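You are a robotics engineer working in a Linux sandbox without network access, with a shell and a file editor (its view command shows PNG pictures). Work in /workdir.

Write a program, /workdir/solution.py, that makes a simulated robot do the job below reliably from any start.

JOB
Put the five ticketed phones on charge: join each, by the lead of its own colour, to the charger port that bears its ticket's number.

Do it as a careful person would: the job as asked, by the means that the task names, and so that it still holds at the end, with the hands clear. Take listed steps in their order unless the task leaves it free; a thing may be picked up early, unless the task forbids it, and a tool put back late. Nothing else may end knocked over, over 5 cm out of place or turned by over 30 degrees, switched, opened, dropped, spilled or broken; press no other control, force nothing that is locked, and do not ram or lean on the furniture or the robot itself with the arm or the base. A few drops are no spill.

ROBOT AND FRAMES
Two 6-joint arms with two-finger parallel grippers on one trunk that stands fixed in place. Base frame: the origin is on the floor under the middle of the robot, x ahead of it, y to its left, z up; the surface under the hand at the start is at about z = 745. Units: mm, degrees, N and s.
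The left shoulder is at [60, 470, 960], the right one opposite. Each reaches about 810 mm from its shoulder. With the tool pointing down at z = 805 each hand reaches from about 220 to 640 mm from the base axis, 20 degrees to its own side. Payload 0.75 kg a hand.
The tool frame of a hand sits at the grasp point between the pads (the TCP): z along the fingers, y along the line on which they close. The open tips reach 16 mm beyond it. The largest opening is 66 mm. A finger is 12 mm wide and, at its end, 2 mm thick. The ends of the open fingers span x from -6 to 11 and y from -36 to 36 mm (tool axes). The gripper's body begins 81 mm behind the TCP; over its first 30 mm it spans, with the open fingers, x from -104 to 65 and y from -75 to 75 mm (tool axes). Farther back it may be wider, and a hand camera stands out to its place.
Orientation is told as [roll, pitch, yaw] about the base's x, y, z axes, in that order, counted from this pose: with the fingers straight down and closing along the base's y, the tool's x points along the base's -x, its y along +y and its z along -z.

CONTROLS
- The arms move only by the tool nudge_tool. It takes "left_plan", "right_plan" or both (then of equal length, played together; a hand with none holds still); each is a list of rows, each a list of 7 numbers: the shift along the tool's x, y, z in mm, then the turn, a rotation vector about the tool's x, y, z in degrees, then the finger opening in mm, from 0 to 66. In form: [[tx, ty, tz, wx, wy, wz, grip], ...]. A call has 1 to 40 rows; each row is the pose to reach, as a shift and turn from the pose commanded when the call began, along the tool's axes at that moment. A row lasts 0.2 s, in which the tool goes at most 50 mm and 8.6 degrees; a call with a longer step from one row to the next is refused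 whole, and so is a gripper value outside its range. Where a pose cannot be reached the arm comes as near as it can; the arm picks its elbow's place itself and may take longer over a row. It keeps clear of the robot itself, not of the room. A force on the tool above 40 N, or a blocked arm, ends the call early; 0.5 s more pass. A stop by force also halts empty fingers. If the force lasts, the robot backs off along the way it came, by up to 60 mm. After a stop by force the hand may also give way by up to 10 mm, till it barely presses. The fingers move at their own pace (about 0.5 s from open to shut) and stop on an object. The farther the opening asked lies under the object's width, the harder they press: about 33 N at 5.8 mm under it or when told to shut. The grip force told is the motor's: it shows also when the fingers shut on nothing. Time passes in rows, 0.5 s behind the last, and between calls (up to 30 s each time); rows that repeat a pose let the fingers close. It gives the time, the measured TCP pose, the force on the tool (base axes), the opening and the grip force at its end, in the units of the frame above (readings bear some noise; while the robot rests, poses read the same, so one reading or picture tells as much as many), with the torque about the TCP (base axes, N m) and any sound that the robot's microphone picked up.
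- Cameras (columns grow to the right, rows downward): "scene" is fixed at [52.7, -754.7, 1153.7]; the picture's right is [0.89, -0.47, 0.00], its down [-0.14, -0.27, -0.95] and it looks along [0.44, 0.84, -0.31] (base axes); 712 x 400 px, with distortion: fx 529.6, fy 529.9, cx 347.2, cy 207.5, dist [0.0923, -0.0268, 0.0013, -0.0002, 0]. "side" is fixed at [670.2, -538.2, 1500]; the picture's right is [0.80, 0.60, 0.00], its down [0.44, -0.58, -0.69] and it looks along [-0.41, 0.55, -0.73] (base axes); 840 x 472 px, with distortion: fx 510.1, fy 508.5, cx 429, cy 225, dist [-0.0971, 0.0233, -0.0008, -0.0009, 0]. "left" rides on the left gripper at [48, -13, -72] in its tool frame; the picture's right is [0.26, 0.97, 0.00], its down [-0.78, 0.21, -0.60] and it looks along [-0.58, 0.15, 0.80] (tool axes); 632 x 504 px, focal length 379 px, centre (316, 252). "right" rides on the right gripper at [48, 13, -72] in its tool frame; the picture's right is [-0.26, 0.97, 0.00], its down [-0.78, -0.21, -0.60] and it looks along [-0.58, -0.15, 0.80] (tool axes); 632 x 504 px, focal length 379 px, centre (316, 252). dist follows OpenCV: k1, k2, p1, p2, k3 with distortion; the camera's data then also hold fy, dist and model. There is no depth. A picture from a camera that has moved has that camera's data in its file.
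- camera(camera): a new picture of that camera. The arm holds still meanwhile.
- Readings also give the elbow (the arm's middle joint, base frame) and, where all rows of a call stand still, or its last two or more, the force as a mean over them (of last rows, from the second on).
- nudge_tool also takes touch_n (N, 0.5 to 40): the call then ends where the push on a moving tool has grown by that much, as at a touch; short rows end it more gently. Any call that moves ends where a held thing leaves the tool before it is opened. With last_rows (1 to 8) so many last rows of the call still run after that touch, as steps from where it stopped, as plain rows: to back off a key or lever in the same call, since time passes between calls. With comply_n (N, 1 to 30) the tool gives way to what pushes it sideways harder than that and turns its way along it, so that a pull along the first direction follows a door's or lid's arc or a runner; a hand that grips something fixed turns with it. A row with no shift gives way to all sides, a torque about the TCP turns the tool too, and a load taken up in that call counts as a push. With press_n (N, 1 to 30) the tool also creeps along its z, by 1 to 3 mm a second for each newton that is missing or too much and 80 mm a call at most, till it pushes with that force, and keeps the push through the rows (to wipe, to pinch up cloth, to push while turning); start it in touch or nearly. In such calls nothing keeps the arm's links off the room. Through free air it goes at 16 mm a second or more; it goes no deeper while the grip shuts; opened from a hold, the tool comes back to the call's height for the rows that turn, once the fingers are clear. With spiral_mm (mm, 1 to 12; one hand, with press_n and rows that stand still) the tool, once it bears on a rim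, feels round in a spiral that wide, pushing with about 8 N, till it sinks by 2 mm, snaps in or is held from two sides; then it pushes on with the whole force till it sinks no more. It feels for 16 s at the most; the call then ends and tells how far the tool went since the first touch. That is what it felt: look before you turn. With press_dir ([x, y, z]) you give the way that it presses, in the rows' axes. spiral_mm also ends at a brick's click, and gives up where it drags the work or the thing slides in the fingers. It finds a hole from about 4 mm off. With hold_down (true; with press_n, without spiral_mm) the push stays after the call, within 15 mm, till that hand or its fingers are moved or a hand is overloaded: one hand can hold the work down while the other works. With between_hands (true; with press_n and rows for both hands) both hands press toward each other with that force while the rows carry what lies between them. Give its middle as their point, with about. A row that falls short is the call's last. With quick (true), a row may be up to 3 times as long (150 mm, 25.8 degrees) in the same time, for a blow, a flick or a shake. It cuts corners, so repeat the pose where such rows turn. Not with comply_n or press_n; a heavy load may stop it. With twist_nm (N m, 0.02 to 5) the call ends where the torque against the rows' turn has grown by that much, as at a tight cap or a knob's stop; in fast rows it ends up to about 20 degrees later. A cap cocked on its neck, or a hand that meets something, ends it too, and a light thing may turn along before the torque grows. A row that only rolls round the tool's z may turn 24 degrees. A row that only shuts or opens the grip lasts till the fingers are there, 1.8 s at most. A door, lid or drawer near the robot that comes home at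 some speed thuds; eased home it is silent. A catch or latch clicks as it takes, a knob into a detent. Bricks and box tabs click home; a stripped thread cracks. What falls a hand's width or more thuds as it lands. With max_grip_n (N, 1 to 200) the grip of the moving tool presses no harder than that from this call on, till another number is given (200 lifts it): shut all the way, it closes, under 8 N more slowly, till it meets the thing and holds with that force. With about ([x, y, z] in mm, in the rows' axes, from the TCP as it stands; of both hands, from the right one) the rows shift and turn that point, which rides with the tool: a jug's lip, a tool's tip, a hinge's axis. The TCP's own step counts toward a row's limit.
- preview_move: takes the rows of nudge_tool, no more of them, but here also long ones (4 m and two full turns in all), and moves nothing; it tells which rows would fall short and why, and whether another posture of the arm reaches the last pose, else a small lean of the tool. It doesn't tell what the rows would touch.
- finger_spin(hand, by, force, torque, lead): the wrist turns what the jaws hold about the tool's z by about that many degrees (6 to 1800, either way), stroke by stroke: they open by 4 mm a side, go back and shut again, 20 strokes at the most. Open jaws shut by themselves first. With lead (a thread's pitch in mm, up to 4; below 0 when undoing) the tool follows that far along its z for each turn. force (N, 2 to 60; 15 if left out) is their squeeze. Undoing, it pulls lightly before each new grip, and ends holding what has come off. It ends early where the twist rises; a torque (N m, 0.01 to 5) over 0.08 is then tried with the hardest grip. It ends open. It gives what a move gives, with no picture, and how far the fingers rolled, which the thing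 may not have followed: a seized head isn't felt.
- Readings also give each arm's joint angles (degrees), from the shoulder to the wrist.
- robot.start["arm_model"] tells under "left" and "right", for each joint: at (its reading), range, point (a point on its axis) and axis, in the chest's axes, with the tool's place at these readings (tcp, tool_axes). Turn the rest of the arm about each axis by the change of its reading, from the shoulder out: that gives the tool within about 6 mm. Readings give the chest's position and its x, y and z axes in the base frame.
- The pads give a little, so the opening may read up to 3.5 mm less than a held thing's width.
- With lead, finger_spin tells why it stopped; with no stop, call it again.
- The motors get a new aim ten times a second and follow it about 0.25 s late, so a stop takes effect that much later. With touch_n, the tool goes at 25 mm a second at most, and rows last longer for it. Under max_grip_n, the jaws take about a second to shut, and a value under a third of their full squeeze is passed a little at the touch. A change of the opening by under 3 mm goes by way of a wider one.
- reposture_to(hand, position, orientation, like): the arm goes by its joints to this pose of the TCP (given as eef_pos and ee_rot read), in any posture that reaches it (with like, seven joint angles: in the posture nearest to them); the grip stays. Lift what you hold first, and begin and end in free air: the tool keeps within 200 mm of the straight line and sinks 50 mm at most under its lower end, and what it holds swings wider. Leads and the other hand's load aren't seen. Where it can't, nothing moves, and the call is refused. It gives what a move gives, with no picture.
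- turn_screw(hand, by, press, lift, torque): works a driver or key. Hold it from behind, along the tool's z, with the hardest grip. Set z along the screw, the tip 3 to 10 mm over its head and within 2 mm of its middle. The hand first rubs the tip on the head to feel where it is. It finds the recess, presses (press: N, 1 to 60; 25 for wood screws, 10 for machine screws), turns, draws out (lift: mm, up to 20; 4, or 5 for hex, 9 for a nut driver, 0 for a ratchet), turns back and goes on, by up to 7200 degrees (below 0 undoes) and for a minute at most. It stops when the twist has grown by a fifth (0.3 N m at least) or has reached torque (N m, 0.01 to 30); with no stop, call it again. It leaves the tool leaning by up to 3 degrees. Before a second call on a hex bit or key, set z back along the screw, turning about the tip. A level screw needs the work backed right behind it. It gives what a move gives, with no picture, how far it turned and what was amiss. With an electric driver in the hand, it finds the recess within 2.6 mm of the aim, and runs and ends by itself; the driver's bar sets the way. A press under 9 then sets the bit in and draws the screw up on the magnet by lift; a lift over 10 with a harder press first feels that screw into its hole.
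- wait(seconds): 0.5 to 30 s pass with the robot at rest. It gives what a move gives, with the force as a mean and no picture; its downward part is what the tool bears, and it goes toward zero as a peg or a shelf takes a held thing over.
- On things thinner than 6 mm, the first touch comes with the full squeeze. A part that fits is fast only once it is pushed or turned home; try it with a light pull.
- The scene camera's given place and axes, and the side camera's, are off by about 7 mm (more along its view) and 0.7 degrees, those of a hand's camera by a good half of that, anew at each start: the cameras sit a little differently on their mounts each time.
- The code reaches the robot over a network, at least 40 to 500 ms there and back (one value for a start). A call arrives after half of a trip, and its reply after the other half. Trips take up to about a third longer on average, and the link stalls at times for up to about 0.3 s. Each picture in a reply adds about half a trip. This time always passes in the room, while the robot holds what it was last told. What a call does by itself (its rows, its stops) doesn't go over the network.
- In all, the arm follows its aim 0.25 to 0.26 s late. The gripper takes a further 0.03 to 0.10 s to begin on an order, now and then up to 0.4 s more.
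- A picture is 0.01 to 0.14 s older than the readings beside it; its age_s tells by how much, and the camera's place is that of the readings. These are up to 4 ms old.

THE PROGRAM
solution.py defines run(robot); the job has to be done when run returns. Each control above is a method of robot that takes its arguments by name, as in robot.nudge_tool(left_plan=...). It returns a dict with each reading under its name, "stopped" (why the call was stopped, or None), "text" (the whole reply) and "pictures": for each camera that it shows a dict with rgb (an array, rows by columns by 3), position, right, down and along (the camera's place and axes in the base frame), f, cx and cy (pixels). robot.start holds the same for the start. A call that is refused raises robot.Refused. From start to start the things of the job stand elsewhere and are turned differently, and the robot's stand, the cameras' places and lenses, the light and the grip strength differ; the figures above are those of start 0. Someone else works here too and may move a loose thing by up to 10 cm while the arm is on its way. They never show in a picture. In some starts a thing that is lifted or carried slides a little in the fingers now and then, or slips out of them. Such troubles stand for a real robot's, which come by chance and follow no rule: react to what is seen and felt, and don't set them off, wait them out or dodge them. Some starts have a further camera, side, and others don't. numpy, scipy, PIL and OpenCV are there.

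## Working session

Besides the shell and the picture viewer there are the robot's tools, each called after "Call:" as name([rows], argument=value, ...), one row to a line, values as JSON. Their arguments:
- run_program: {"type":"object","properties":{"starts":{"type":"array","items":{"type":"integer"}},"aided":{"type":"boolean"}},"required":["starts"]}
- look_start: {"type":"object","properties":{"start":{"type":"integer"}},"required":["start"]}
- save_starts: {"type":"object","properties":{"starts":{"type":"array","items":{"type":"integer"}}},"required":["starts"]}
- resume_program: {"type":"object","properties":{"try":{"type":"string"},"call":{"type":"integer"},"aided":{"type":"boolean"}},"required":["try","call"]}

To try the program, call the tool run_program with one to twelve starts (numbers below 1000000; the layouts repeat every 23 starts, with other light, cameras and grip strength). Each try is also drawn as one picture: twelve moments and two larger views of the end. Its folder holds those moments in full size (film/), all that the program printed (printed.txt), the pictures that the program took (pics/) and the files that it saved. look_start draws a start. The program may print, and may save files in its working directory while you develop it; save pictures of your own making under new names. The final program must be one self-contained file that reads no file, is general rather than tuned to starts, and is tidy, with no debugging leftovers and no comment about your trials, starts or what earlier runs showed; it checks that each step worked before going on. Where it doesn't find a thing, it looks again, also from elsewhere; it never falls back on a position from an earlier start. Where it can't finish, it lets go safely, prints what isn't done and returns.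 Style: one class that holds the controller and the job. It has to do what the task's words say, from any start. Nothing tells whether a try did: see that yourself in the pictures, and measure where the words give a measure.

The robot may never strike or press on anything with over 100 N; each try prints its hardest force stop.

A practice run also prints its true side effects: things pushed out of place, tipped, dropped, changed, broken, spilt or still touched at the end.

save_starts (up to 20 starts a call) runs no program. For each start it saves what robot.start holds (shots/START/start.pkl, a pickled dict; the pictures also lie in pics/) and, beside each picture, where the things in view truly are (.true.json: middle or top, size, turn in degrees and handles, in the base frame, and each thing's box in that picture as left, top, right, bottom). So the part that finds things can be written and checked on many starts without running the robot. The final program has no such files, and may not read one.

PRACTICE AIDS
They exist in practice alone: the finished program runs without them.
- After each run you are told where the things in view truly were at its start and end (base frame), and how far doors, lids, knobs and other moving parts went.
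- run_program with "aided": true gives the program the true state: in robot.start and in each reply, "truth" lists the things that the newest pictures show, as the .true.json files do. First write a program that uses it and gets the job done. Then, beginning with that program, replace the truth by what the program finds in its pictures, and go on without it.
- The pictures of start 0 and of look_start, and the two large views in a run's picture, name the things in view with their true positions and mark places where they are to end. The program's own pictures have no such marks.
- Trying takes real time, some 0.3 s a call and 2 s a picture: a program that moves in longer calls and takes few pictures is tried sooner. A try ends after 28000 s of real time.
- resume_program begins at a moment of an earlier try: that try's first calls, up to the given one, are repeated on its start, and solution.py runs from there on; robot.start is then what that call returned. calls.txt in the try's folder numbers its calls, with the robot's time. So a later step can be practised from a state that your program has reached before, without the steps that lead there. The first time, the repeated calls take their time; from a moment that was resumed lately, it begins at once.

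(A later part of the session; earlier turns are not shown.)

```bash
cd /workdir && cat src/a_head.py
```

```text
"""Joins each ticketed phone, by the lead of its colour, to the charger port of its number.

Lengths are in mm. Places are told in the rack's frame: its origin lies on the table under the
middle of the charger's front, x points into the ports, y to the left and z up. A plug's frame
lies where its nose leaves its body, with x along the nose. Poses are 4 x 4 matrices.
"""
import contextlib
import itertools
from types import SimpleNamespace

import cv2
import numpy as np
from scipy.optimize import linear_sum_assignment
from scipy.spatial.transform import Rotation

DEG = np.pi / 180

# The rack: five phone bays beside a charger with five ports.
BAYS = (-310, -220, -130, 130, 220)
PORTS = (-62, -31, 0, 31, 62)
HOLE_HEIGHT = 40.0
CHARGER = ((1, -80, 0), (108, 80, 67))
PHONE = (152, 78, 14)
TICKET = (41.4, 23.33, 21.22)  # how far behind its phone's front its middle lies, and half its length and width

# The plugs: the body's length, width and height, the nose's, the radius of the body's edges, and how far a hand
# at their holes may be canted sideways (degrees) and opened beyond their width.
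PLUGS = {
    "large": SimpleNamespace(body=(25.9, 16.7, 8.75), nose=(9.0, 12.0, 4.5), rounding=1.5, cant=25, spare=8),
    "small": SimpleNamespace(body=(23.8, 12.2, 7.7), nose=(6.3, 8.3, 2.5), rounding=1.25, cant=40, spare=16),
}
SLEEVE, CABLE = 3.3, 2.25  # radii
GRAZING = 0.12  # a face seen at a flatter angle mirrors the room and loses its colour

# The arms: the joints that move, how far each hangs off its command, and how much of it friction swallows.
JOINTS = [0, 1, 3, 4, 5, 6]
SAG = np.array([0.0, -1.35, -0.45, -0.2, 0.0, 0.1]) * DEG
FRICTION = np.array([0.32, 0.83, 0.44, 0, 0, 0]) * DEG
STIFFNESS = np.array([130, 265, 200, 70, 90, 10]) * 1000.0  # N mm per radian
SMALLEST_STEP, MOST_ROWS = 0.02 * DEG, 40
FINGERTIP = np.array([[9.3, 0, 16.4], [-0.4, 0, 16.4]])
TIPS = np.array([4, 0, 16])
FINGER_HULL = np.r_[FINGERTIP, FINGERTIP + (0, 2, 0), [[22.7, 30.5, -50], [-28.2, 7.6, -60]]]
GRIPPER_BODY = np.array(list(itertools.product((-104, 65), (-75, 75), (-81, -111))))
WRIST = np.array([0, 0, -200, 1.0])  # in the tool's frame
REACH, LOWEST_WRIST = 588.0, 62.0  # how far the wrist gets from the shoulder, and how near it may come to the table
PAD_GIVE = 0.7
ELBOW, WRIST_BEND, LEAST_BEND = 2, 4, 25 * DEG  # two of the joints, and how far the elbow stays bent
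# How far the joints keep from their limits: in a plan, in a plan to plug in, and on the way.
AMPLE, SCANT, BARE = 3 * DEG, 1.5 * DEG, 0.3 * DEG

# What is estimated for each arm, and how far each part may lie off at first.
OFFSETS, MOUNT, RACK, SLACK = slice(0, 6), slice(6, 12), slice(12, 16), slice(16, 22)
WORKPLACE = (525, 80, 745, 0)  # the rack is sought round this place and heading in the base frame
SLACK_SPREAD = np.array([0.25 * DEG] * 3 + [0.8] * 3)
FIRST_SPREAD = np.r_[[2.5 * DEG] * 6, [0.3 * DEG] * 3, [3.5] * 3, 25, 90, 5, 1.5 * DEG, SLACK_SPREAD]

# Picture channels in which edges are sought, and the classes of a picture's pixels.
LOW, HIGH, WARMTH, CHROMA, TINT = range(5)
DARK, GREY, WOOD, PAINT, OTHER = range(5)
DIMNESS = 0.2  # added to a pixel's brightness before its chroma is divided by it, so that grain is not taken for colour

# The map of the table has one cell per mm; a cell holds the number of a lead or one of these.
MAP_CORNER, MAP_SHAPE = np.array([-430, -470]), (428, 940)
SEAM, FREE, UNSEEN = 5, 6, 7  # a seam is where the colours of two leads run together
LAYERS = (4, 11, 18, 26, 34, 42, 50)  # the heights at which plugs are sought

FIRST_LIFT, TRAVEL_HEIGHT, NEAR_LOOK, WIDE_LOOK = 45.0, 105.0, 125.0, 230.0
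OVER_CABLES = 57.0  # no cable hangs as high as this
ROOM = (-225, -35)  # the strip of the table, between the robot and the rack, in which the hands work freely
SLACK_SPAN = 330.0  # the two ends of a lead may lie this far apart without one dragging the other
LOOSE_END = 70.0  # a plug that is held by its cable farther back than this does not follow the hand
MEETING = (380, 0, 890)  # where, in the base frame, a plug goes from hand to hand
FRONT_LEAN, REAR_LEAN = 12, -33  # how a hand leans (degrees) that holds a plug by its front, and by its rear
TURNS_IN_A_ROW = 8  # how often a plug is tried before the next
MOST_TURNS, PATIENCE = 150, 5000.0  # the tries and the seconds for all of them

# How a hand may stand over what it grips: its lean and cant (degrees), whether it is turned round, and what that costs.
REAR_STANCES = ((REAR_LEAN, 0, False, 0), (-25, 0, False, 0.2), (-18, 0, False, 0.5))
FRONT_STANCES, CABLE_STANCES = ((FRONT_LEAN, 0, False, 0),), ((-25, 0, False, 1.1),)
UPRIGHT_STANCES = tuple((0, cant, reverse, 0.6 + reverse + abs(cant) / 6)
                        for cant in (0, -20, 20) for reverse in (False, True))

# How a plug may have shifted in the fingers: pitch (degrees), along and up.
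HELD_GUESSES = ((0, 0, 0), (0, -5, 0), (0, 5, 0), (0, 0, -4), (-15, 0, 0), (15, 0, 0), (0, 0, 4),
                (-35, 0, 0), (35, 0, 0), (-15, -6, -4), (15, -6, -4))

# Where a nose is tried in turn, to the left of its hole's middle and above it.
FEELING = ((0, 0), (0, 0), (0, -0.8), (0, 0.8), (0.8, 0), (-0.8, 0))
ENTERED = 2.8  # a nose that has got this deep is in its hole
ASTRAY = 5.5  # and one that is this far beside its hole, or beyond its end, is not
PUSH_FEELING, PUSH_HOME = 9.0, 24.0  # newtons


def frame(turn=(0, 0, 0), shift=(0, 0, 0)):
    """The pose of a rotation vector (radians) and a shift."""
    pose = np.eye(4)
    pose[:3, :3] = cv2.Rodrigues(np.array(turn, float))[0]
    pose[:3, 3] = shift
    return pose


def twist(pose):
    """A pose's rotation vector and shift, in one row."""
    return np.r_[Rotation.from_matrix(pose[:3, :3]).as_rotvec(), pose[:3, 3]]


def nudged(pose, change):
    return pose @ frame(change[:3], change[3:])


def shifted(pose, shift):
    return frame(shift=shift) @ pose


def raised(pose):
    return shifted(pose, (0, 0, max(0, TRAVEL_HEIGHT - pose[2, 3])))


def inverse(pose):
    return np.linalg.inv(pose)


def carry(pose, points):
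    return np.asarray(points, float) @ pose[:3, :3].T + pose[:3, 3]


def hand_pose(place, roll=0.0, pitch=0.0, yaw=0.0):
    """A tool pose, with the angles (degrees) counted from the fingers pointing straight down."""
    pose = frame(shift=place)
    pose[:3, :3] = Rotation.from_euler("xyz", [roll, pitch, yaw], degrees=True).as_matrix() * [-1, 1, -1]
    return pose


def heading(pose):
    return np.arctan2(pose[1, 0], pose[0, 0])


def angles_of(pose):
    return Rotation.from_matrix(pose[:3, :3]).as_euler("xyz", degrees=True)


def level(pose):
    return frame((0, 0, heading(pose)), pose[:3, 3])


def level_poses(x, y, yaw):
    """Poses on the table, from arrays of their places and headings (degrees)."""
    poses = np.tile(np.eye(4), (len(x), 1, 1))
    poses[:, :3, :3], poses[:, :2, 3] = Rotation.from_euler("z", yaw[:, None], degrees=True).as_matrix(), np.c_[x, y]
    return poses


def unit(vectors):
    return vectors / (np.linalg.norm(vectors, axis=-1, keepdims=True) + 1e-9)


def grid(*axes):
    return np.array(list(itertools.product(*axes)), float)


def project(view, camera, points):
    local = (points - camera[:3, 3]) @ camera[:3, :3]
    return local[..., :2] / np.maximum(local[..., 2:], 1.0) * view.focal + view.centre


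def sample(image, pixels, outside=0):
    """The image's values at a two-dimensional array of pixels."""
    way = cv2.INTER_NEAREST if image.dtype == np.uint8 else cv2.INTER_LINEAR
    return cv2.remap(image, np.clip(pixels, -9, 9999).astype(np.float32), None, way, borderValue=outside)


def corners(ends, width, height):
    """The corners of a box that lies along the x axis."""
    return np.array(list(itertools.product(ends, (-width / 2, width / 2), (-height / 2, height / 2))))


def fill(image, view, camera, points, value):
    """Paints the pixels that the hull of some points takes up."""
    if ((points - camera[:3, 3]) @ camera[:3, 2]).min() > 15:
        cv2.fillConvexPoly(image, cv2.convexHull(np.int32(np.round(project(view, camera, points)))), value)
    return image


def blocked(eye, points, low, high):
    """Which points a box hides from the eye."""
    rays = points - eye
    rays[np.abs(rays) < 1e-6] = 1e-6
    near, far = (np.array(low) - eye) / rays, (np.array(high) - eye) / rays
    enter, leave = np.minimum(near, far).max(1), np.maximum(near, far).min(1)
    return (enter < leave) & (enter < 0.999) & (leave > 0)


def slope(function, at, steps):
    """A function's value and its derivatives."""
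    value = function(at)
    return value, np.array([(function(at + step) - value) / step.sum() for step in np.diag(steps)]).T


def edges_of(segments):
    """Points along straight edges.

    A segment is: its two ends, the side on which the channel's value is higher, the normal of the
    face that must be in sight, the channel, the number of points and the radius of its rounding.
    """
    rows = []
    for start, end, higher, face, channel, count, radius in segments:
        start, span = np.array(start, float), np.subtract(end, start)
        rows += [(start + span * (k + 0.5) / count, unit(span), higher, face, channel, radius) for k in range(count)]
    names = ("point", "tangent", "higher", "face", "channel", "radius")
    return SimpleNamespace(**{name: np.array(column) for name, column in zip(names, zip(*rows))})


def rack_edges(eye, taken):
    """The rack's sharp edges as seen from the eye, without the holes in which a plug sits."""
    front, up, segments = (-1, 0, 0), (0, 0, 1), []

    def rectangle(middle, first, second, face, sign, channel, counts):
        middle, first, second = np.array([middle, first, second], float)
        for (along, across), count in zip(((first, second), (second, first)), counts):
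            for side in (middle - across, middle + across):
                higher = sign * unit(side - middle)
                segments.append((side - 0.7 * along, side + 0.7 * along, higher, face, channel, count, 0))

    def closely(y):
        return (8, 6) if np.linalg.norm(eye - (0, y, HOLE_HEIGHT)) < 160 else (4, 2)

    for y in set(PORTS) - taken:
        rectangle((0, y, HOLE_HEIGHT), (0, 6.74, 0), (0, 0, 2.94), front, 1, LOW, closely(y))
    for y in set(BAYS) - taken:
        rectangle((0, y, HOLE_HEIGHT), (0, 4.64, 0), (0, 0, 1.64), front, 1, HIGH, closely(y))
    for y in BAYS:
        rectangle((TICKET[0], y, 47), (0, TICKET[2], 0), (TICKET[1], 0, 0), up, -1, LOW, (5, 5))
    for y, side in itertools.product(BAYS, (-1, 1)):
        segments.append(((4.16, y + side * 10, 36.97), (4.16, y + side * 30, 36.97), (1, 0, 1), front, CHROMA, 4, 2.9))
        if y + side * 90 in BAYS:
            gap = y + side * 42.32
            segments.append(((4.54, gap, 17), (4.54, gap, 31), (0, -side, 0), front, HIGH, 3, 0))
    for side in (-1, 1):
        if eye[1] * side < 78:
            y = side * 79.93
            segments.append(((3.2, y, 19), (3.2, y, 45), (0, -side, 0), front, LOW, 5, 3.1))
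            segments.append(((10, y, 66.85), (100, y, 66.85), (0, -side, 0), up, LOW, 6, 3.1))
    segments.append(((3.06, -76, 15.7), (3.06, 76, 15.7), (1, 0, 1), front, LOW, 16, 3.1))
    segments.append(((106.9, -76, 66.85), (106.9, 76, 66.85), (-1, 0, -1), up, LOW, 8, 3.1))
    segments.append(((0.67, -350, 0.48), (0.67, 260, 0.48), (1, 0, 1), front, WARMTH, 60, 0))
    edges = edges_of(segments)
    edges.shown = (np.sum(unit(eye - edges.point) * edges.face, 1) > 0.15) & ~blocked(eye, edges.point, *CHARGER)
    return edges


def rack_patches():
    """Points on the rack's faces, and the class of colour that each shows."""
    patches = []
    for y in BAYS:
        patches += [(x, y + side, 47, PAINT) for x in (8, 75, 95) for side in (-25, 0, 25)]
        patches += [(x, y + side, 47, PAINT) for x in (22, 40, 58) for side in (-29, 29)]
        patches += [(x, y + side, 47, GREY) for x in (22, 40, 58) for side in (-17, 17)]
        for z, kind in ((40, PAINT), (27, WOOD), (15, WOOD)):
            patches += [(0, y + side, z, kind) for side in (-25, -12, 12, 25)]
    for y in np.linspace(-77, 77, 11):
        patches += [(1, y, 18, GREY), (1, y, 29, GREY), (100, y, 68, GREY), (45, y, 68, GREY)]
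    for y in PORTS:
        patches += [(0, y + side, 40, DARK if abs(side) < 5 else GREY) for side in (-11, -4, 0, 4, 11)]
    for y in np.linspace(-340, 250, 40):
        patches += [(-1, y, 5, WOOD), (-7, y, 0, GREY)]
    patches = np.array(patches)
    return patches[:, :3], patches[:, 3].astype(int)


def phone_pose(bay, drawn, tipped):
    """The pose of the middle of a phone's front, drawn so far out of its bay: level, or tipped onto the table."""
    bed = HOLE_HEIGHT - PHONE[2] / 2
    tilt = np.arcsin(bed / drawn) if tipped else 0
    return frame((0, -tilt, 0), (0, bay, bed)) @ frame(shift=(-drawn, 0, PHONE[2] / 2))


def phone_stencil():
    """Points on a phone's back, in pairs across its outline and its ticket's: first those that show its colour."""
    pairs = []
    for way, part, side in itertools.product((0.5, 1.5, 3, 6), np.linspace(-0.8, 0.8, 5), (-1, 1)):
        middle, length, width = TICKET
        pairs.append([(middle + side * (length + out), part * width) for out in (way, -way)])
        pairs.append([(middle + part * length, side * (width + out)) for out in (way, -way)])
        if way > 1:
            pairs.append([(PHONE[0] * (1 + part) / 2, side * (PHONE[1] / 2 - out)) for out in (way, -way)])
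        if way > 1 and side > 0:
            pairs.append([(PHONE[0] - out, part * PHONE[1] / 2) for out in (way, -way)])
    return np.insert(np.transpose(pairs, (1, 0, 2)), 2, PHONE[2] / 2, 2)


def finger_edges(width):
    """The outline of the open fingers, in the tool's frame."""
    segments = []
    for side in (-1, 1):
        for start, end, higher, count in (((7.8, 0.03, 16.49), (1.2, -0.1, 16.2), (0, -1, 0.3), 8),
                                          ((-2.72, 0.54, 10), (-17.28, 4.59, -30), (-1, -1, 0), 16),
                                          ((10.15, 3.89, 12), (15.05, 14.35, -12.3), (1, 0.3, 0.8), 16)):
            start, end = np.add([start, end], (0, width / 2, 0)) * (1, side, 1)
            segments.append((start, end, np.multiply(higher, (1, side, 1)), (0, 0, 0), HIGH, count, 0))
    edges = edges_of(segments)
    edges.shown = np.ones(len(edges.point), bool)
    return edges


def plug_edges(eye, size, in_hand=None, opening=0):
    """The outline of a plug's coloured body as seen from the eye, in the plug's frame."""
    length, nose = size.body[0], np.array(size.nose)
    middle, half = np.array([-length / 2, 0, 0]), np.array(size.body) / 2 - size.rounding
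    segments = []
    for along, first, second in ((0, 1, 2), (1, 2, 0), (2, 0, 1)):
        span = np.eye(3)[along] * half[along]
        for signs in itertools.product((-1, 1), repeat=2):
            out = np.zeros(3)
            out[[first, second]] = signs
            corner = middle + out * half
            facing = unit(eye - corner) * out - GRAZING
            if facing[first] * facing[second] < 0:
                segments.append((corner - span, corner + span, -out, out, TINT, int(half[along] * 1.2), size.rounding))
    edges = edges_of(segments)
    rim = edges.point + unit(edges.face) * size.rounding
    edges.shown = ~blocked(eye, rim, nose * (0, -0.55, -0.55), nose * (1, 0.55, 0.55))
    beyond = rim + unit(rim - eye) * 30
    edges.shown &= ~blocked(eye, beyond, (-length - 30, -SLEEVE, -SLEEVE), (-length, SLEEVE, SLEEVE))
    if in_hand is not None:
        for side in (-1, 1):
            inner, outer = side * (opening / 2 + 0.1), side * 30
            edges.shown &= ~blocked(carry(in_hand, eye), carry(in_hand, rim), (-6, inner, -60), (12, outer, 17))
    return edges


def half_span(size, directions):
    """Half the thickness of a plug's body in directions that lie across it."""
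    return np.abs(directions[..., 1:]) @ (np.array(size.body[1:]) / 2 - size.rounding) + size.rounding


def plug_stencil(size, rays):
    """Points round a plug's middle, just inside and outside its outline as seen along each ray, and their weights.

    A row tells a point by its place along the plug, the end that it goes with, and its place across the plug, in
    half widths and in mm. The weight is above zero where the lead's colour should show.
    """
    end = size.body[0] / 2
    along = np.linspace(2 - end, end - 2, 7)
    groups = (([(x, 0, side, -1.3 * side) for x in along for side in (-1, 1)], 0.2),
              ([(side * (end - 1.8), side, y, 0) for y in (-0.75, -0.25, 0.25, 0.75) for side in (-1, 1)], 0.12),
              ([(x, 0, 0, 0) for x in along], 0.1),
              ([(x, 0, side, 1.8 * side) for x in along for side in (-1, 1)], -0.2),
              ([(end + x, 1, 0, y) for x in (1.8, 4, 7) for y in (-3, -1, 1, 3)], -0.18),
              ([(-end - x, -1, 0, side * 5.5) for x in (2, 5) for side in (-1, 1)], -0.08),
              ([(-end - x, -1, 0, 0) for x in (2, 4, 7, 10)], 0.12))
    x, ends, sides, y, weights = np.array([(*row, weight / len(group)) for group, weight in groups for row in group]).T
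    across = unit(np.cross(rays, (1, 0, 0)))
    slant = np.minimum(np.abs(rays[:, 0]) / np.hypot(rays[:, 1], rays[:, 2]), 1.5)
    overhang = (half_span(size, np.cross(across, (1, 0, 0))) - 0.5) * slant
    points = (y + np.outer(half_span(size, across), sides))[..., None] * across[:, None]
    points[..., 0] = x + np.outer(overhang, ends)
    return points, weights


def layer(view, height, cell=1):
    """What a picture shows of the loose leads, drawn as a map at some height."""
    to_table = np.array([[0, cell, MAP_CORNER[0]], [cell, 0, MAP_CORNER[1]], [0, 0, height], [0, 0, 1]])
    to_pixels = np.array([[view.focal, 0, view.centre[0], 0], [0, view.focal, view.centre[1], 0], [0, 0, 1, 0]])
    return cv2.warpPerspective(view.loose, to_pixels @ inverse(view.camera) @ to_table,
                               (MAP_SHAPE[1] // cell, MAP_SHAPE[0] // cell),
                               flags=cv2.INTER_NEAREST | cv2.WARP_INVERSE_MAP, borderValue=UNSEEN)


def cells(points):
    """Points on the table as pixels of its map."""
    return (np.asarray(points)[..., :2] - MAP_CORNER)[..., ::-1]


def middle_of(plug_pose):
    return carry(plug_pose, (-12, 0, 0))


def apart(plug_pose, other):
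    return np.hypot(*(middle_of(plug_pose) - middle_of(other))[:2])


def same_place(plug_pose, other):
    return apart(plug_pose, other) < 8 and plug_pose[:3, 0] @ other[:3, 0] > 0.95


def resting_height(size, turns):
    """The height of a plug's middle when it lies on the table, turned in these ways."""
    return half_span(size, turns[..., 2, :]) + 10 * np.abs(turns[..., 2, 0])


def footing(plug):
    """A level frame in which to grip a loose plug, and the plug's width and height in it."""
    pose = frame((0, 0, heading(plug.pose)), middle_of(plug.pose)) @ frame(shift=(12, 0, 0))
    width, height = 2 * half_span(plug.size, pose[:3, 1:3].T @ plug.pose[:3, :3])
    pose[2, 3] = max(height / 2, pose[2, 3] - 2)
    return pose, width, height


def cant_of(grip):
    """How far (degrees) a tool pose, given in a plug's frame, is canted about the plug's axis."""
    return (np.arctan2(grip[2, 1], grip[1, 1]) / DEG + 90) % 180 - 90


def roll_of(grip):
    """From which side (radians about the plug's axis, from above) a tool pose, given in a plug's frame, comes."""
    return np.arctan2(grip[1, 2], -grip[2, 2])


def covered_by(grip):
    """From where to where along a plug the ends of the fingers cover it."""
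    along = carry(grip, np.linspace(FINGERTIP, FINGER_HULL[4:], 5)[:2].reshape(-1, 3))[:, 0]
    return along.min(), along.max()


def second_grip(plug, at_front):
    """How a second hand can take a held plug, clear of the first; or None.

    It takes the front across the plug's thickness, or the rear across its width, as is needed to plug it in.
    """
    (_, width, height), (rear, front) = plug.size.body, covered_by(inverse(plug.in_hand))
    grip = frame((90 * DEG, 0, 0)) @ grip_on(width, FRONT_LEAN, 1) if at_front else grip_on(height + 1, REAR_LEAN, 18)
    gap = covered_by(grip)[0] - front if at_front else rear - covered_by(grip)[1]
    return shifted(grip, (np.clip(5 - gap, -2.5, 2.5) * (1 if at_front else -1), 0, 0)) if gap > -1 else None


def fit_to_plug_in(plug):
    """Whether a held plug sits in the fingers so that the hand can take it into its hole."""
    grip = inverse(plug.in_hand)
    return 0.15 < grip[0, 2] < 0.8 and abs(cant_of(grip)) < plug.size.cant and carry(grip, FINGERTIP)[:, 0].max() < -2


def laying_poses(plug, opening):
    """Tool poses, in the frame of a spot on the table, in which a held plug is laid down; the flattest come first."""
    cant = cant_of(inverse(plug.in_hand))
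    upright = frame((-cant * DEG, 0, 0)) @ inverse(plug.in_hand)
    lean = np.arctan2(upright[0, 2], -upright[2, 2]) / DEG
    upright = frame((0, (lean - np.clip(lean, -30, 40)) * DEG, 0)) @ upright
    cants = [np.clip(cant, -most, most) for most in (40, 20, 0)]
    if abs(cant) > 75:
        cants.insert(plug.turns % 2, -cants[0])
    for cant in cants:
        grip = frame((cant * DEG, 0, 0)) @ upright
        body = carry(grip @ plug.in_hand, corners((-plug.size.body[0], 0), *plug.size.body[1:]))
        yield shifted(grip, (0, 0, -min(body[:, 2].min() - 0.5, carry(grip, finger_points(opening))[:, 2].min() - 1.5)))


def nose_tip(plug):
    """The tip of a held plug's nose, in the tool's frame."""
    return carry(plug.in_hand, (plug.size.nose[0], 0, 0))


def astray(plug, tip):
    """Whether the tip of a plug's nose has slid off its hole."""
    return tip[0] > 0 and max(tip[0] - plug.size.nose[0], *np.abs(tip[1:] - (plug.hole, HOLE_HEIGHT))) > ASTRAY


def seat_of(plug, gap=None):
    """A plug's pose in its hole, or with the tip of its nose that far before it."""
    return frame(shift=(0 if gap is None else -gap - plug.size.nose[0], plug.hole, HOLE_HEIGHT))


def grip_on(height, lean, behind, reverse=False):
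    """The tool's pose in the frame of a lying thing of that height, with the pads that far behind its origin."""
    pose = hand_pose((0, 0, 0), pitch=lean, yaw=180 * reverse)
    pose[2, 3] = min(2.0, height - 4) - height / 2 - carry(pose, FINGERTIP)[:, 2].min()
    pad = carry(pose, (4, 0, 0))
    pose[0, 3] = -behind - pad[0] - pose[0, 2] * (1.5 - pad[2]) / pose[2, 2]
    return pose


def canted(grip, cant, width):
    """A grip on a lying thing of that width, leant sideways (degrees), with its lower finger kept off the table."""
    return frame((cant * DEG, 0, 0), (0, 0, abs(np.sin(cant * DEG)) * max(width / 2 - 4, 0))) @ grip


def finger_points(opening):
    """Points along the edges of both fingers, in the tool's frame."""
    edges = np.linspace(FINGER_HULL[:4], FINGER_HULL[[4, 5, 4, 5]], 8).reshape(-1, 3) + (0, opening / 2, 0)
    return np.r_[edges, edges * (1, -1, 1)]
```

```bash
cd /workdir && cat src/b_arm.py
```

```text
class ChargingJob:
    """The controller of both arms, their sight, and the job."""

    def __init__(self, robot):
        self.robot = robot
        self.arms = [self.new_arm("left", 1), self.new_arm("right", -1)]
        self.random = np.random.default_rng(0)
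        self.leads, self.plugs, self.views = [], [], []
        self.time, self.snapped, self.popped = 0.0, False, False
        self.troubles = (RuntimeError, ValueError, IndexError, cv2.error, robot.Refused)
        self.table = np.full(MAP_SHAPE, UNSEEN, np.uint8)

    # ------------------------------------------------------------------ the arms

    def new_arm(self, name, side):
        start = self.robot.start
        model, chest = start["arm_model"][name], frame(shift=start["chest position"])
        chest[:3, :3] = Rotation.from_matrix(np.transpose(start["chest axes"])).as_matrix()
        home = frame(shift=model["tcp"])
        home[:3, :3] = Rotation.from_matrix(np.transpose(model["tool_axes"])).as_matrix()
        state = np.zeros(len(FIRST_SPREAD))
        state[RACK] = WORKPLACE
        arm = SimpleNamespace(
            name=name, side=side, home=chest @ home, rest=np.array(model["at"])[JOINTS] * DEG,
            axes=unit(np.array(model["axis"])[JOINTS]) @ chest[:3, :3].T,
            pivots=carry(chest, np.array(model["point"])[JOINTS]), limits=np.array(model["range"])[JOINTS].T * DEG,
            state=state, covariance=np.diag(FIRST_SPREAD ** 2), friction=FRICTION, white=None, held=None, grip=66.0,
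            parked=False, located=False)
        arm.limits[0, ELBOW] = LEAST_BEND
        arm.mount = inverse(arm.home) @ self.camera_reading(start["pictures"][name])
        arm.joints = arm.last_seen = arm.rest
        self.take_readings(arm, start)
        arm.command = arm.joints + self.softness(arm, arm.joints)[0]
        return arm

    @staticmethod
    def camera_reading(picture):
        pose = frame(shift=picture["position"])
        pose[:3, :3] = Rotation.from_matrix(np.transpose([picture[k] for k in ("right", "down", "along")])).as_matrix()
        return pose

    @staticmethod
    def forward(arm, joints):
        """The tool's pose in the base frame, and how it turns and shifts with each joint."""
        pose, axes, pivots = np.eye(4), [], []
        for axis, pivot, angle in zip(arm.axes, arm.pivots, joints - arm.rest):
            axes.append(pose[:3, :3] @ axis)
            pivots.append(carry(pose, pivot))
            turn = frame(axis * angle)
            turn[:3, 3] = pivot - turn[:3, :3] @ pivot
            pose = pose @ turn
        pose = pose @ arm.home
        return pose, np.c_[axes, np.cross(axes, pose[:3, 3] - pivots)].T

    def backward(self, arm, goal, joints):
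        """The joint angles near the given ones that put the tool at a pose in the base frame, and the miss."""
        weights = np.array([200, 200, 200, 1, 1, 1])
        for _ in range(40):
            pose, jacobian = self.forward(arm, joints)
            miss = np.r_[twist(goal @ inverse(pose))[:3], goal[:3, 3] - pose[:3, 3]] * weights
            if np.abs(miss).max() < 0.01:
                break
            jacobian = jacobian * weights[:, None]
            step = np.linalg.solve(jacobian.T @ jacobian + 20 * np.eye(6), jacobian.T @ miss)
            joints = joints + step / max(1, np.abs(step).max() / 0.3)
        return joints, np.linalg.norm(miss)

    def take_readings(self, arm, reply):
        reading = hand_pose(reply[arm.name + "_eef_pos"], *reply[arm.name + "_ee_rot"])
        arm.joints = self.backward(arm, reading, np.array(reply[arm.name + "_joint angles"])[JOINTS] * DEG)[0]
        arm.width = reply[arm.name + "_gripper_width"]
        arm.force = np.array(reply[arm.name + "_wrist_force"])

    @staticmethod
    def rack(state):
        """The rack's pose in the base frame."""
        return frame((0, 0, state[RACK][3]), state[RACK][:3])

    def tool(self, arm, state=None):
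        """Where the tool truly is."""
        state = arm.state if state is None else state
        return nudged(inverse(self.rack(state)) @ self.forward(arm, arm.joints + state[OFFSETS])[0], state[SLACK])

    def mount(self, arm, state=None):
        """Where the camera truly sits on the tool."""
        return nudged(arm.mount, (arm.state if state is None else state)[MOUNT])

    def camera(self, arm, state=None):
        return self.tool(arm, state) @ self.mount(arm, state)

    def joints_for(self, arm, pose, near, margin):
        """The joint readings at which the tool truly has a pose, or None if it is out of reach."""
        offsets = arm.state[OFFSETS]
        goal = self.rack(arm.state) @ pose @ inverse(nudged(np.eye(4), arm.state[SLACK]))
        joints, miss = self.backward(arm, goal, near + offsets)
        joints = joints - offsets
        inside = np.all((joints > arm.limits[0] + margin) & (joints < arm.limits[1] - margin))
        return joints if miss < 0.5 and inside else None

    def route(self, arm, goals, stride, margin=BARE, leeway=40, start=None):
        """Joint readings along straight lines through the goals, or None if they leave the arm's reach.

        Where a line lies just out of reach, it is drawn in toward the shoulder, by the leeway at the most.
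        """
        here, joints = start or (self.tool(arm), arm.joints)
        path, shoulder = [], carry(inverse(self.rack(arm.state)), arm.pivots[1])
        for goal in goals:
            change = twist(inverse(here) @ goal)
            count = int(max(np.linalg.norm(change[3:]) / stride, np.linalg.norm(change[:3]) / (6 * DEG))) + 1
            for part in np.arange(1, count + 1) / count:
                pose = nudged(here, change * part)
                inward = unit((shoulder - (pose @ WRIST)[:3]) * (1, 1, 0))
                tries = (self.joints_for(arm, shifted(pose, inward * way), joints, margin)
                         for way in range(0, leeway + 1, 2))
                joints = next((each for each in tries if each is not None), None)
                if joints is None or (pose @ WRIST)[2] < LOWEST_WRIST:
                    return None
                path.append(joints)
            here = goal
        return path

    def softness(self, arm, joints):
        """The sag and the friction of each joint; the shoulder's grow with the arm's reach."""
        wrist, load = self.forward(arm, joints)[0] @ WRIST, np.ones(6)
        load[1] = np.hypot(*(wrist[:2] - arm.pivots[1][:2])) / 500
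        return SAG * load, arm.friction * load

    def move(self, arm, *goals, stride=30.0, grip=None):
        """Takes the tool along straight lines through the goals."""
        path = self.route(arm, goals, stride)
        if path is None:
            raise RuntimeError(f"the {arm.name} hand cannot reach that far")
        if grip is not None:
            arm.grip = float(grip)
        self.glide(arm, path)

    def glide(self, arm, path):
        """Runs through joint readings, and eases to a halt."""
        path = [arm.joints, *path]
        while np.abs(path[-1] - path[-2])[:3].max() > 0.5 * DEG:
            path.insert(-1, 0.45 * path[-2] + 0.55 * path[-1])
        for piece in np.array_split(path[1:], len(path) // 30 + 1):
            self.follow(arm, piece)

    def follow(self, arm, path):
        """Runs through joint readings; each joint is sent beyond its aim by what its friction swallows."""
        before = reached = arm.joints
        play = arm.command - before - self.softness(arm, before)[0]
        commands, way, run = [arm.command], np.zeros(6), np.zeros(6)
        for aim in path:
            step = np.where(np.abs(aim - reached) > SMALLEST_STEP, aim - reached, 0)
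            run = np.where(step * way < 0, 0, run) + np.abs(step)
            reached, way = reached + step, np.where(step != 0, np.sign(step), way)
            sag, friction = self.softness(arm, aim)
            beyond = np.maximum(friction - 0.08 * DEG, way * play) * (FRICTION > 0)
            commands.append(np.where(way != 0, reached + sag + way * beyond, arm.command))
        self.send(arm, commands[1:])
        sag, friction = self.softness(arm, arm.joints)
        went = arm.joints - before
        play = np.clip(commands[-1] - arm.joints - sag, -friction - 0.4 * DEG, friction + 0.4 * DEG)
        sliding = (run > 0.5 * DEG) | (went * way > 0.1 * DEG)
        arm.command = arm.joints + sag + np.where(sliding & (FRICTION > 0), way * friction, play)

    def send(self, arm, commands):
        """Sends the motors through a list of aims, as rows of shifts and turns."""
        poses = [self.forward(arm, arm.command)[0]]
        for command in (*commands, commands[-1]):
            change = twist(inverse(poses[-1]) @ self.forward(arm, command)[0])
            count = int(max(np.linalg.norm(change[3:]) / 49, np.linalg.norm(change[:3]) / (8.4 * DEG))) + 1
            poses += [nudged(poses[-1], change * part) for part in np.arange(1, count + 1) / count]
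        for first in range(0, len(poses) - 1, MOST_ROWS):
            rows = [twist(inverse(poses[first]) @ pose) for pose in poses[first + 1:][:MOST_ROWS]]
            self.nudge(arm, [[*row[3:].tolist(), *(row[:3] / DEG).tolist(), arm.grip] for row in rows])
        arm.command = commands[-1]

    def leverage(self, arm, point):
        """Where a point that rides with the tool is, and how it shifts with each joint."""
        at, shift = slope(lambda state: carry(self.tool(arm, state), point), arm.state, FIRST_SPREAD * 1e-3)
        return at, shift[:, OFFSETS]

    def trim(self, arm, point, place):
        """A small step of the three large joints that takes a point, which rides with the tool, to a place.

        A joint that turns back and overshoots has less friction than was thought.
        """
        at, shift = self.leverage(arm, point)
        step = np.r_[np.linalg.solve(shift[:, :3], place - at), 0, 0, 0]
        aim = arm.joints + step / max(1, np.abs(step).max() / (3 * DEG))
        play = arm.command - arm.joints - self.softness(arm, arm.joints)[0]
        self.follow(arm, [aim])
        overshoot = (arm.joints - aim) * np.sign(step) * (step * play < 0) * (np.abs(step) > SMALLEST_STEP)
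        arm.friction = np.clip(arm.friction - 0.12 * overshoot, 0.6 * FRICTION, 1.15 * FRICTION)

    def settle(self, arm, goal, tolerance):
        """Trims the fingertips to their place in a pose; gives how far they stay above it.

        The tolerance tells how far they may lie off: along, across, above and below.
        """
        place = carry(goal, TIPS)
        for count in range(4):
            along, across, up = (carry(self.tool(arm), TIPS) - place) @ level(goal)[:3, :3]
            there = np.all(np.less((abs(along), abs(across), up, -up), tolerance))
            if there or count == 3 or (count and arm.force[2] > 6):
                break
            self.trim(arm, TIPS, place + (0, 0, up if -tolerance[3] < up < 0 else 0))
        if max(abs(along), abs(across)) > 7:
            raise RuntimeError(f"the {arm.name} hand did not get to its place")
        return up

    def nudge(self, arm, rows):
        reply = self.robot.nudge_tool(**{arm.name + "_plan": rows})
        for each in self.arms:
            self.take_readings(each, reply)
        self.listen(reply)
        self.time = reply["time"]
        if reply["stopped"]:
            arm.command = arm.joints + self.softness(arm, arm.joints)[0]
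            raise RuntimeError(f"the {arm.name} hand was stopped: {reply['stopped']}")

    def listen(self, reply):
        self.snapped |= "snap" in reply["text"]
        self.popped |= "pop" in reply["text"]

    def set_grip(self, arm, width):
        arm.grip = float(width)
        self.nudge(arm, [[0, 0, 0, 0, 0, 0, arm.grip]] * 2)

    # ------------------------------------------------------------------ getting about

    def other(self, arm):
        return self.arms[arm is self.arms[0]]

    def from_base(self, arm, place, **angles):
        return hand_pose(np.subtract(place, arm.state[RACK][:3]), **angles)

    def ready_pose(self, arm):
        return self.from_base(arm, (360, 220 * arm.side, 900))

    def spare_reach(self, arm, poses):
        """About how much farther the arm could stretch than it has to for some poses."""
        wrists = (self.rack(arm.state) @ poses @ WRIST)[..., :3]
        return REACH - np.linalg.norm(wrists - arm.pivots[1], axis=-1)

    def ease(self, arm, pose, margin=AMPLE):
        """How far (degrees) the wrist stays from lying straight on its way down to a pose; 0 if out of reach."""
        if self.spare_reach(arm, pose) < -15:
            return 0
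        ready = self.ready_pose(arm)
        path = self.route(arm, (raised(pose), pose), 60, margin, 0, (ready, self.joints_for(arm, ready, arm.rest, 0)))
        return 0 if path is None else max(np.min(path, 0)[WRIST_BEND] / DEG, 0)

    def has_room(self, pose, opening, margin=2):
        """Whether a hand at this pose stays clear of the rack, by that margin, and of the plugs in it."""
        x, y, z = carry(pose, np.r_[finger_points(opening), GRIPPER_BODY]).T
        top = np.where(np.abs(y) < CHARGER[1][1] + 10, CHARGER[1][2], HOLE_HEIGHT + PHONE[2])
        hits = (x > -margin) & (z < top + 5)
        for plug in self.plugs:
            hits |= plug.seated & (x > -38) & (np.abs(y - plug.hole) < 14) & (z < HOLE_HEIGHT + 9)
        return not hits.any()

    def travel(self, arm, goal, grip=None):
        """Goes up, across and down to a pose, with the other hand out of the way."""
        self.park(self.other(arm))
        arm.parked = False
        here, there = raised(self.tool(arm)), raised(goal)
        halfway = hand_pose((here + there)[:3, 3] / 2, yaw=-30 * arm.side)
        for detour, bend in (([], 12), ([halfway], 8), ([], 5), ([halfway], 2), ([self.ready_pose(arm)], 0)):
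            path = self.route(arm, (here, *detour, there, goal), 60)
            if path is not None and np.min(path, 0)[WRIST_BEND] > bend * DEG:
                break
        self.move(arm, here, *detour, there, goal, stride=20 if arm.held else 35, grip=grip)

    def park(self, arm):
        """Lifts a hand and takes it aside by its joints, which works from any posture."""
        if not arm.parked:
            up = self.route(arm, [raised(self.tool(arm))], 40) or [arm.joints - (0, 10 * DEG, 0, 0, 0, 0)]
            aside = self.joints_for(arm, self.from_base(arm, (320, 370 * arm.side, 960)), arm.rest, 0)
            count = int(np.max(np.abs(aside - up[-1]) / DEG / (3, 3, 4, 5, 5, 5))) + 2
            self.glide(arm, [*up[:-1], *np.linspace(up[-1], aside, count)])
            arm.parked = True
```

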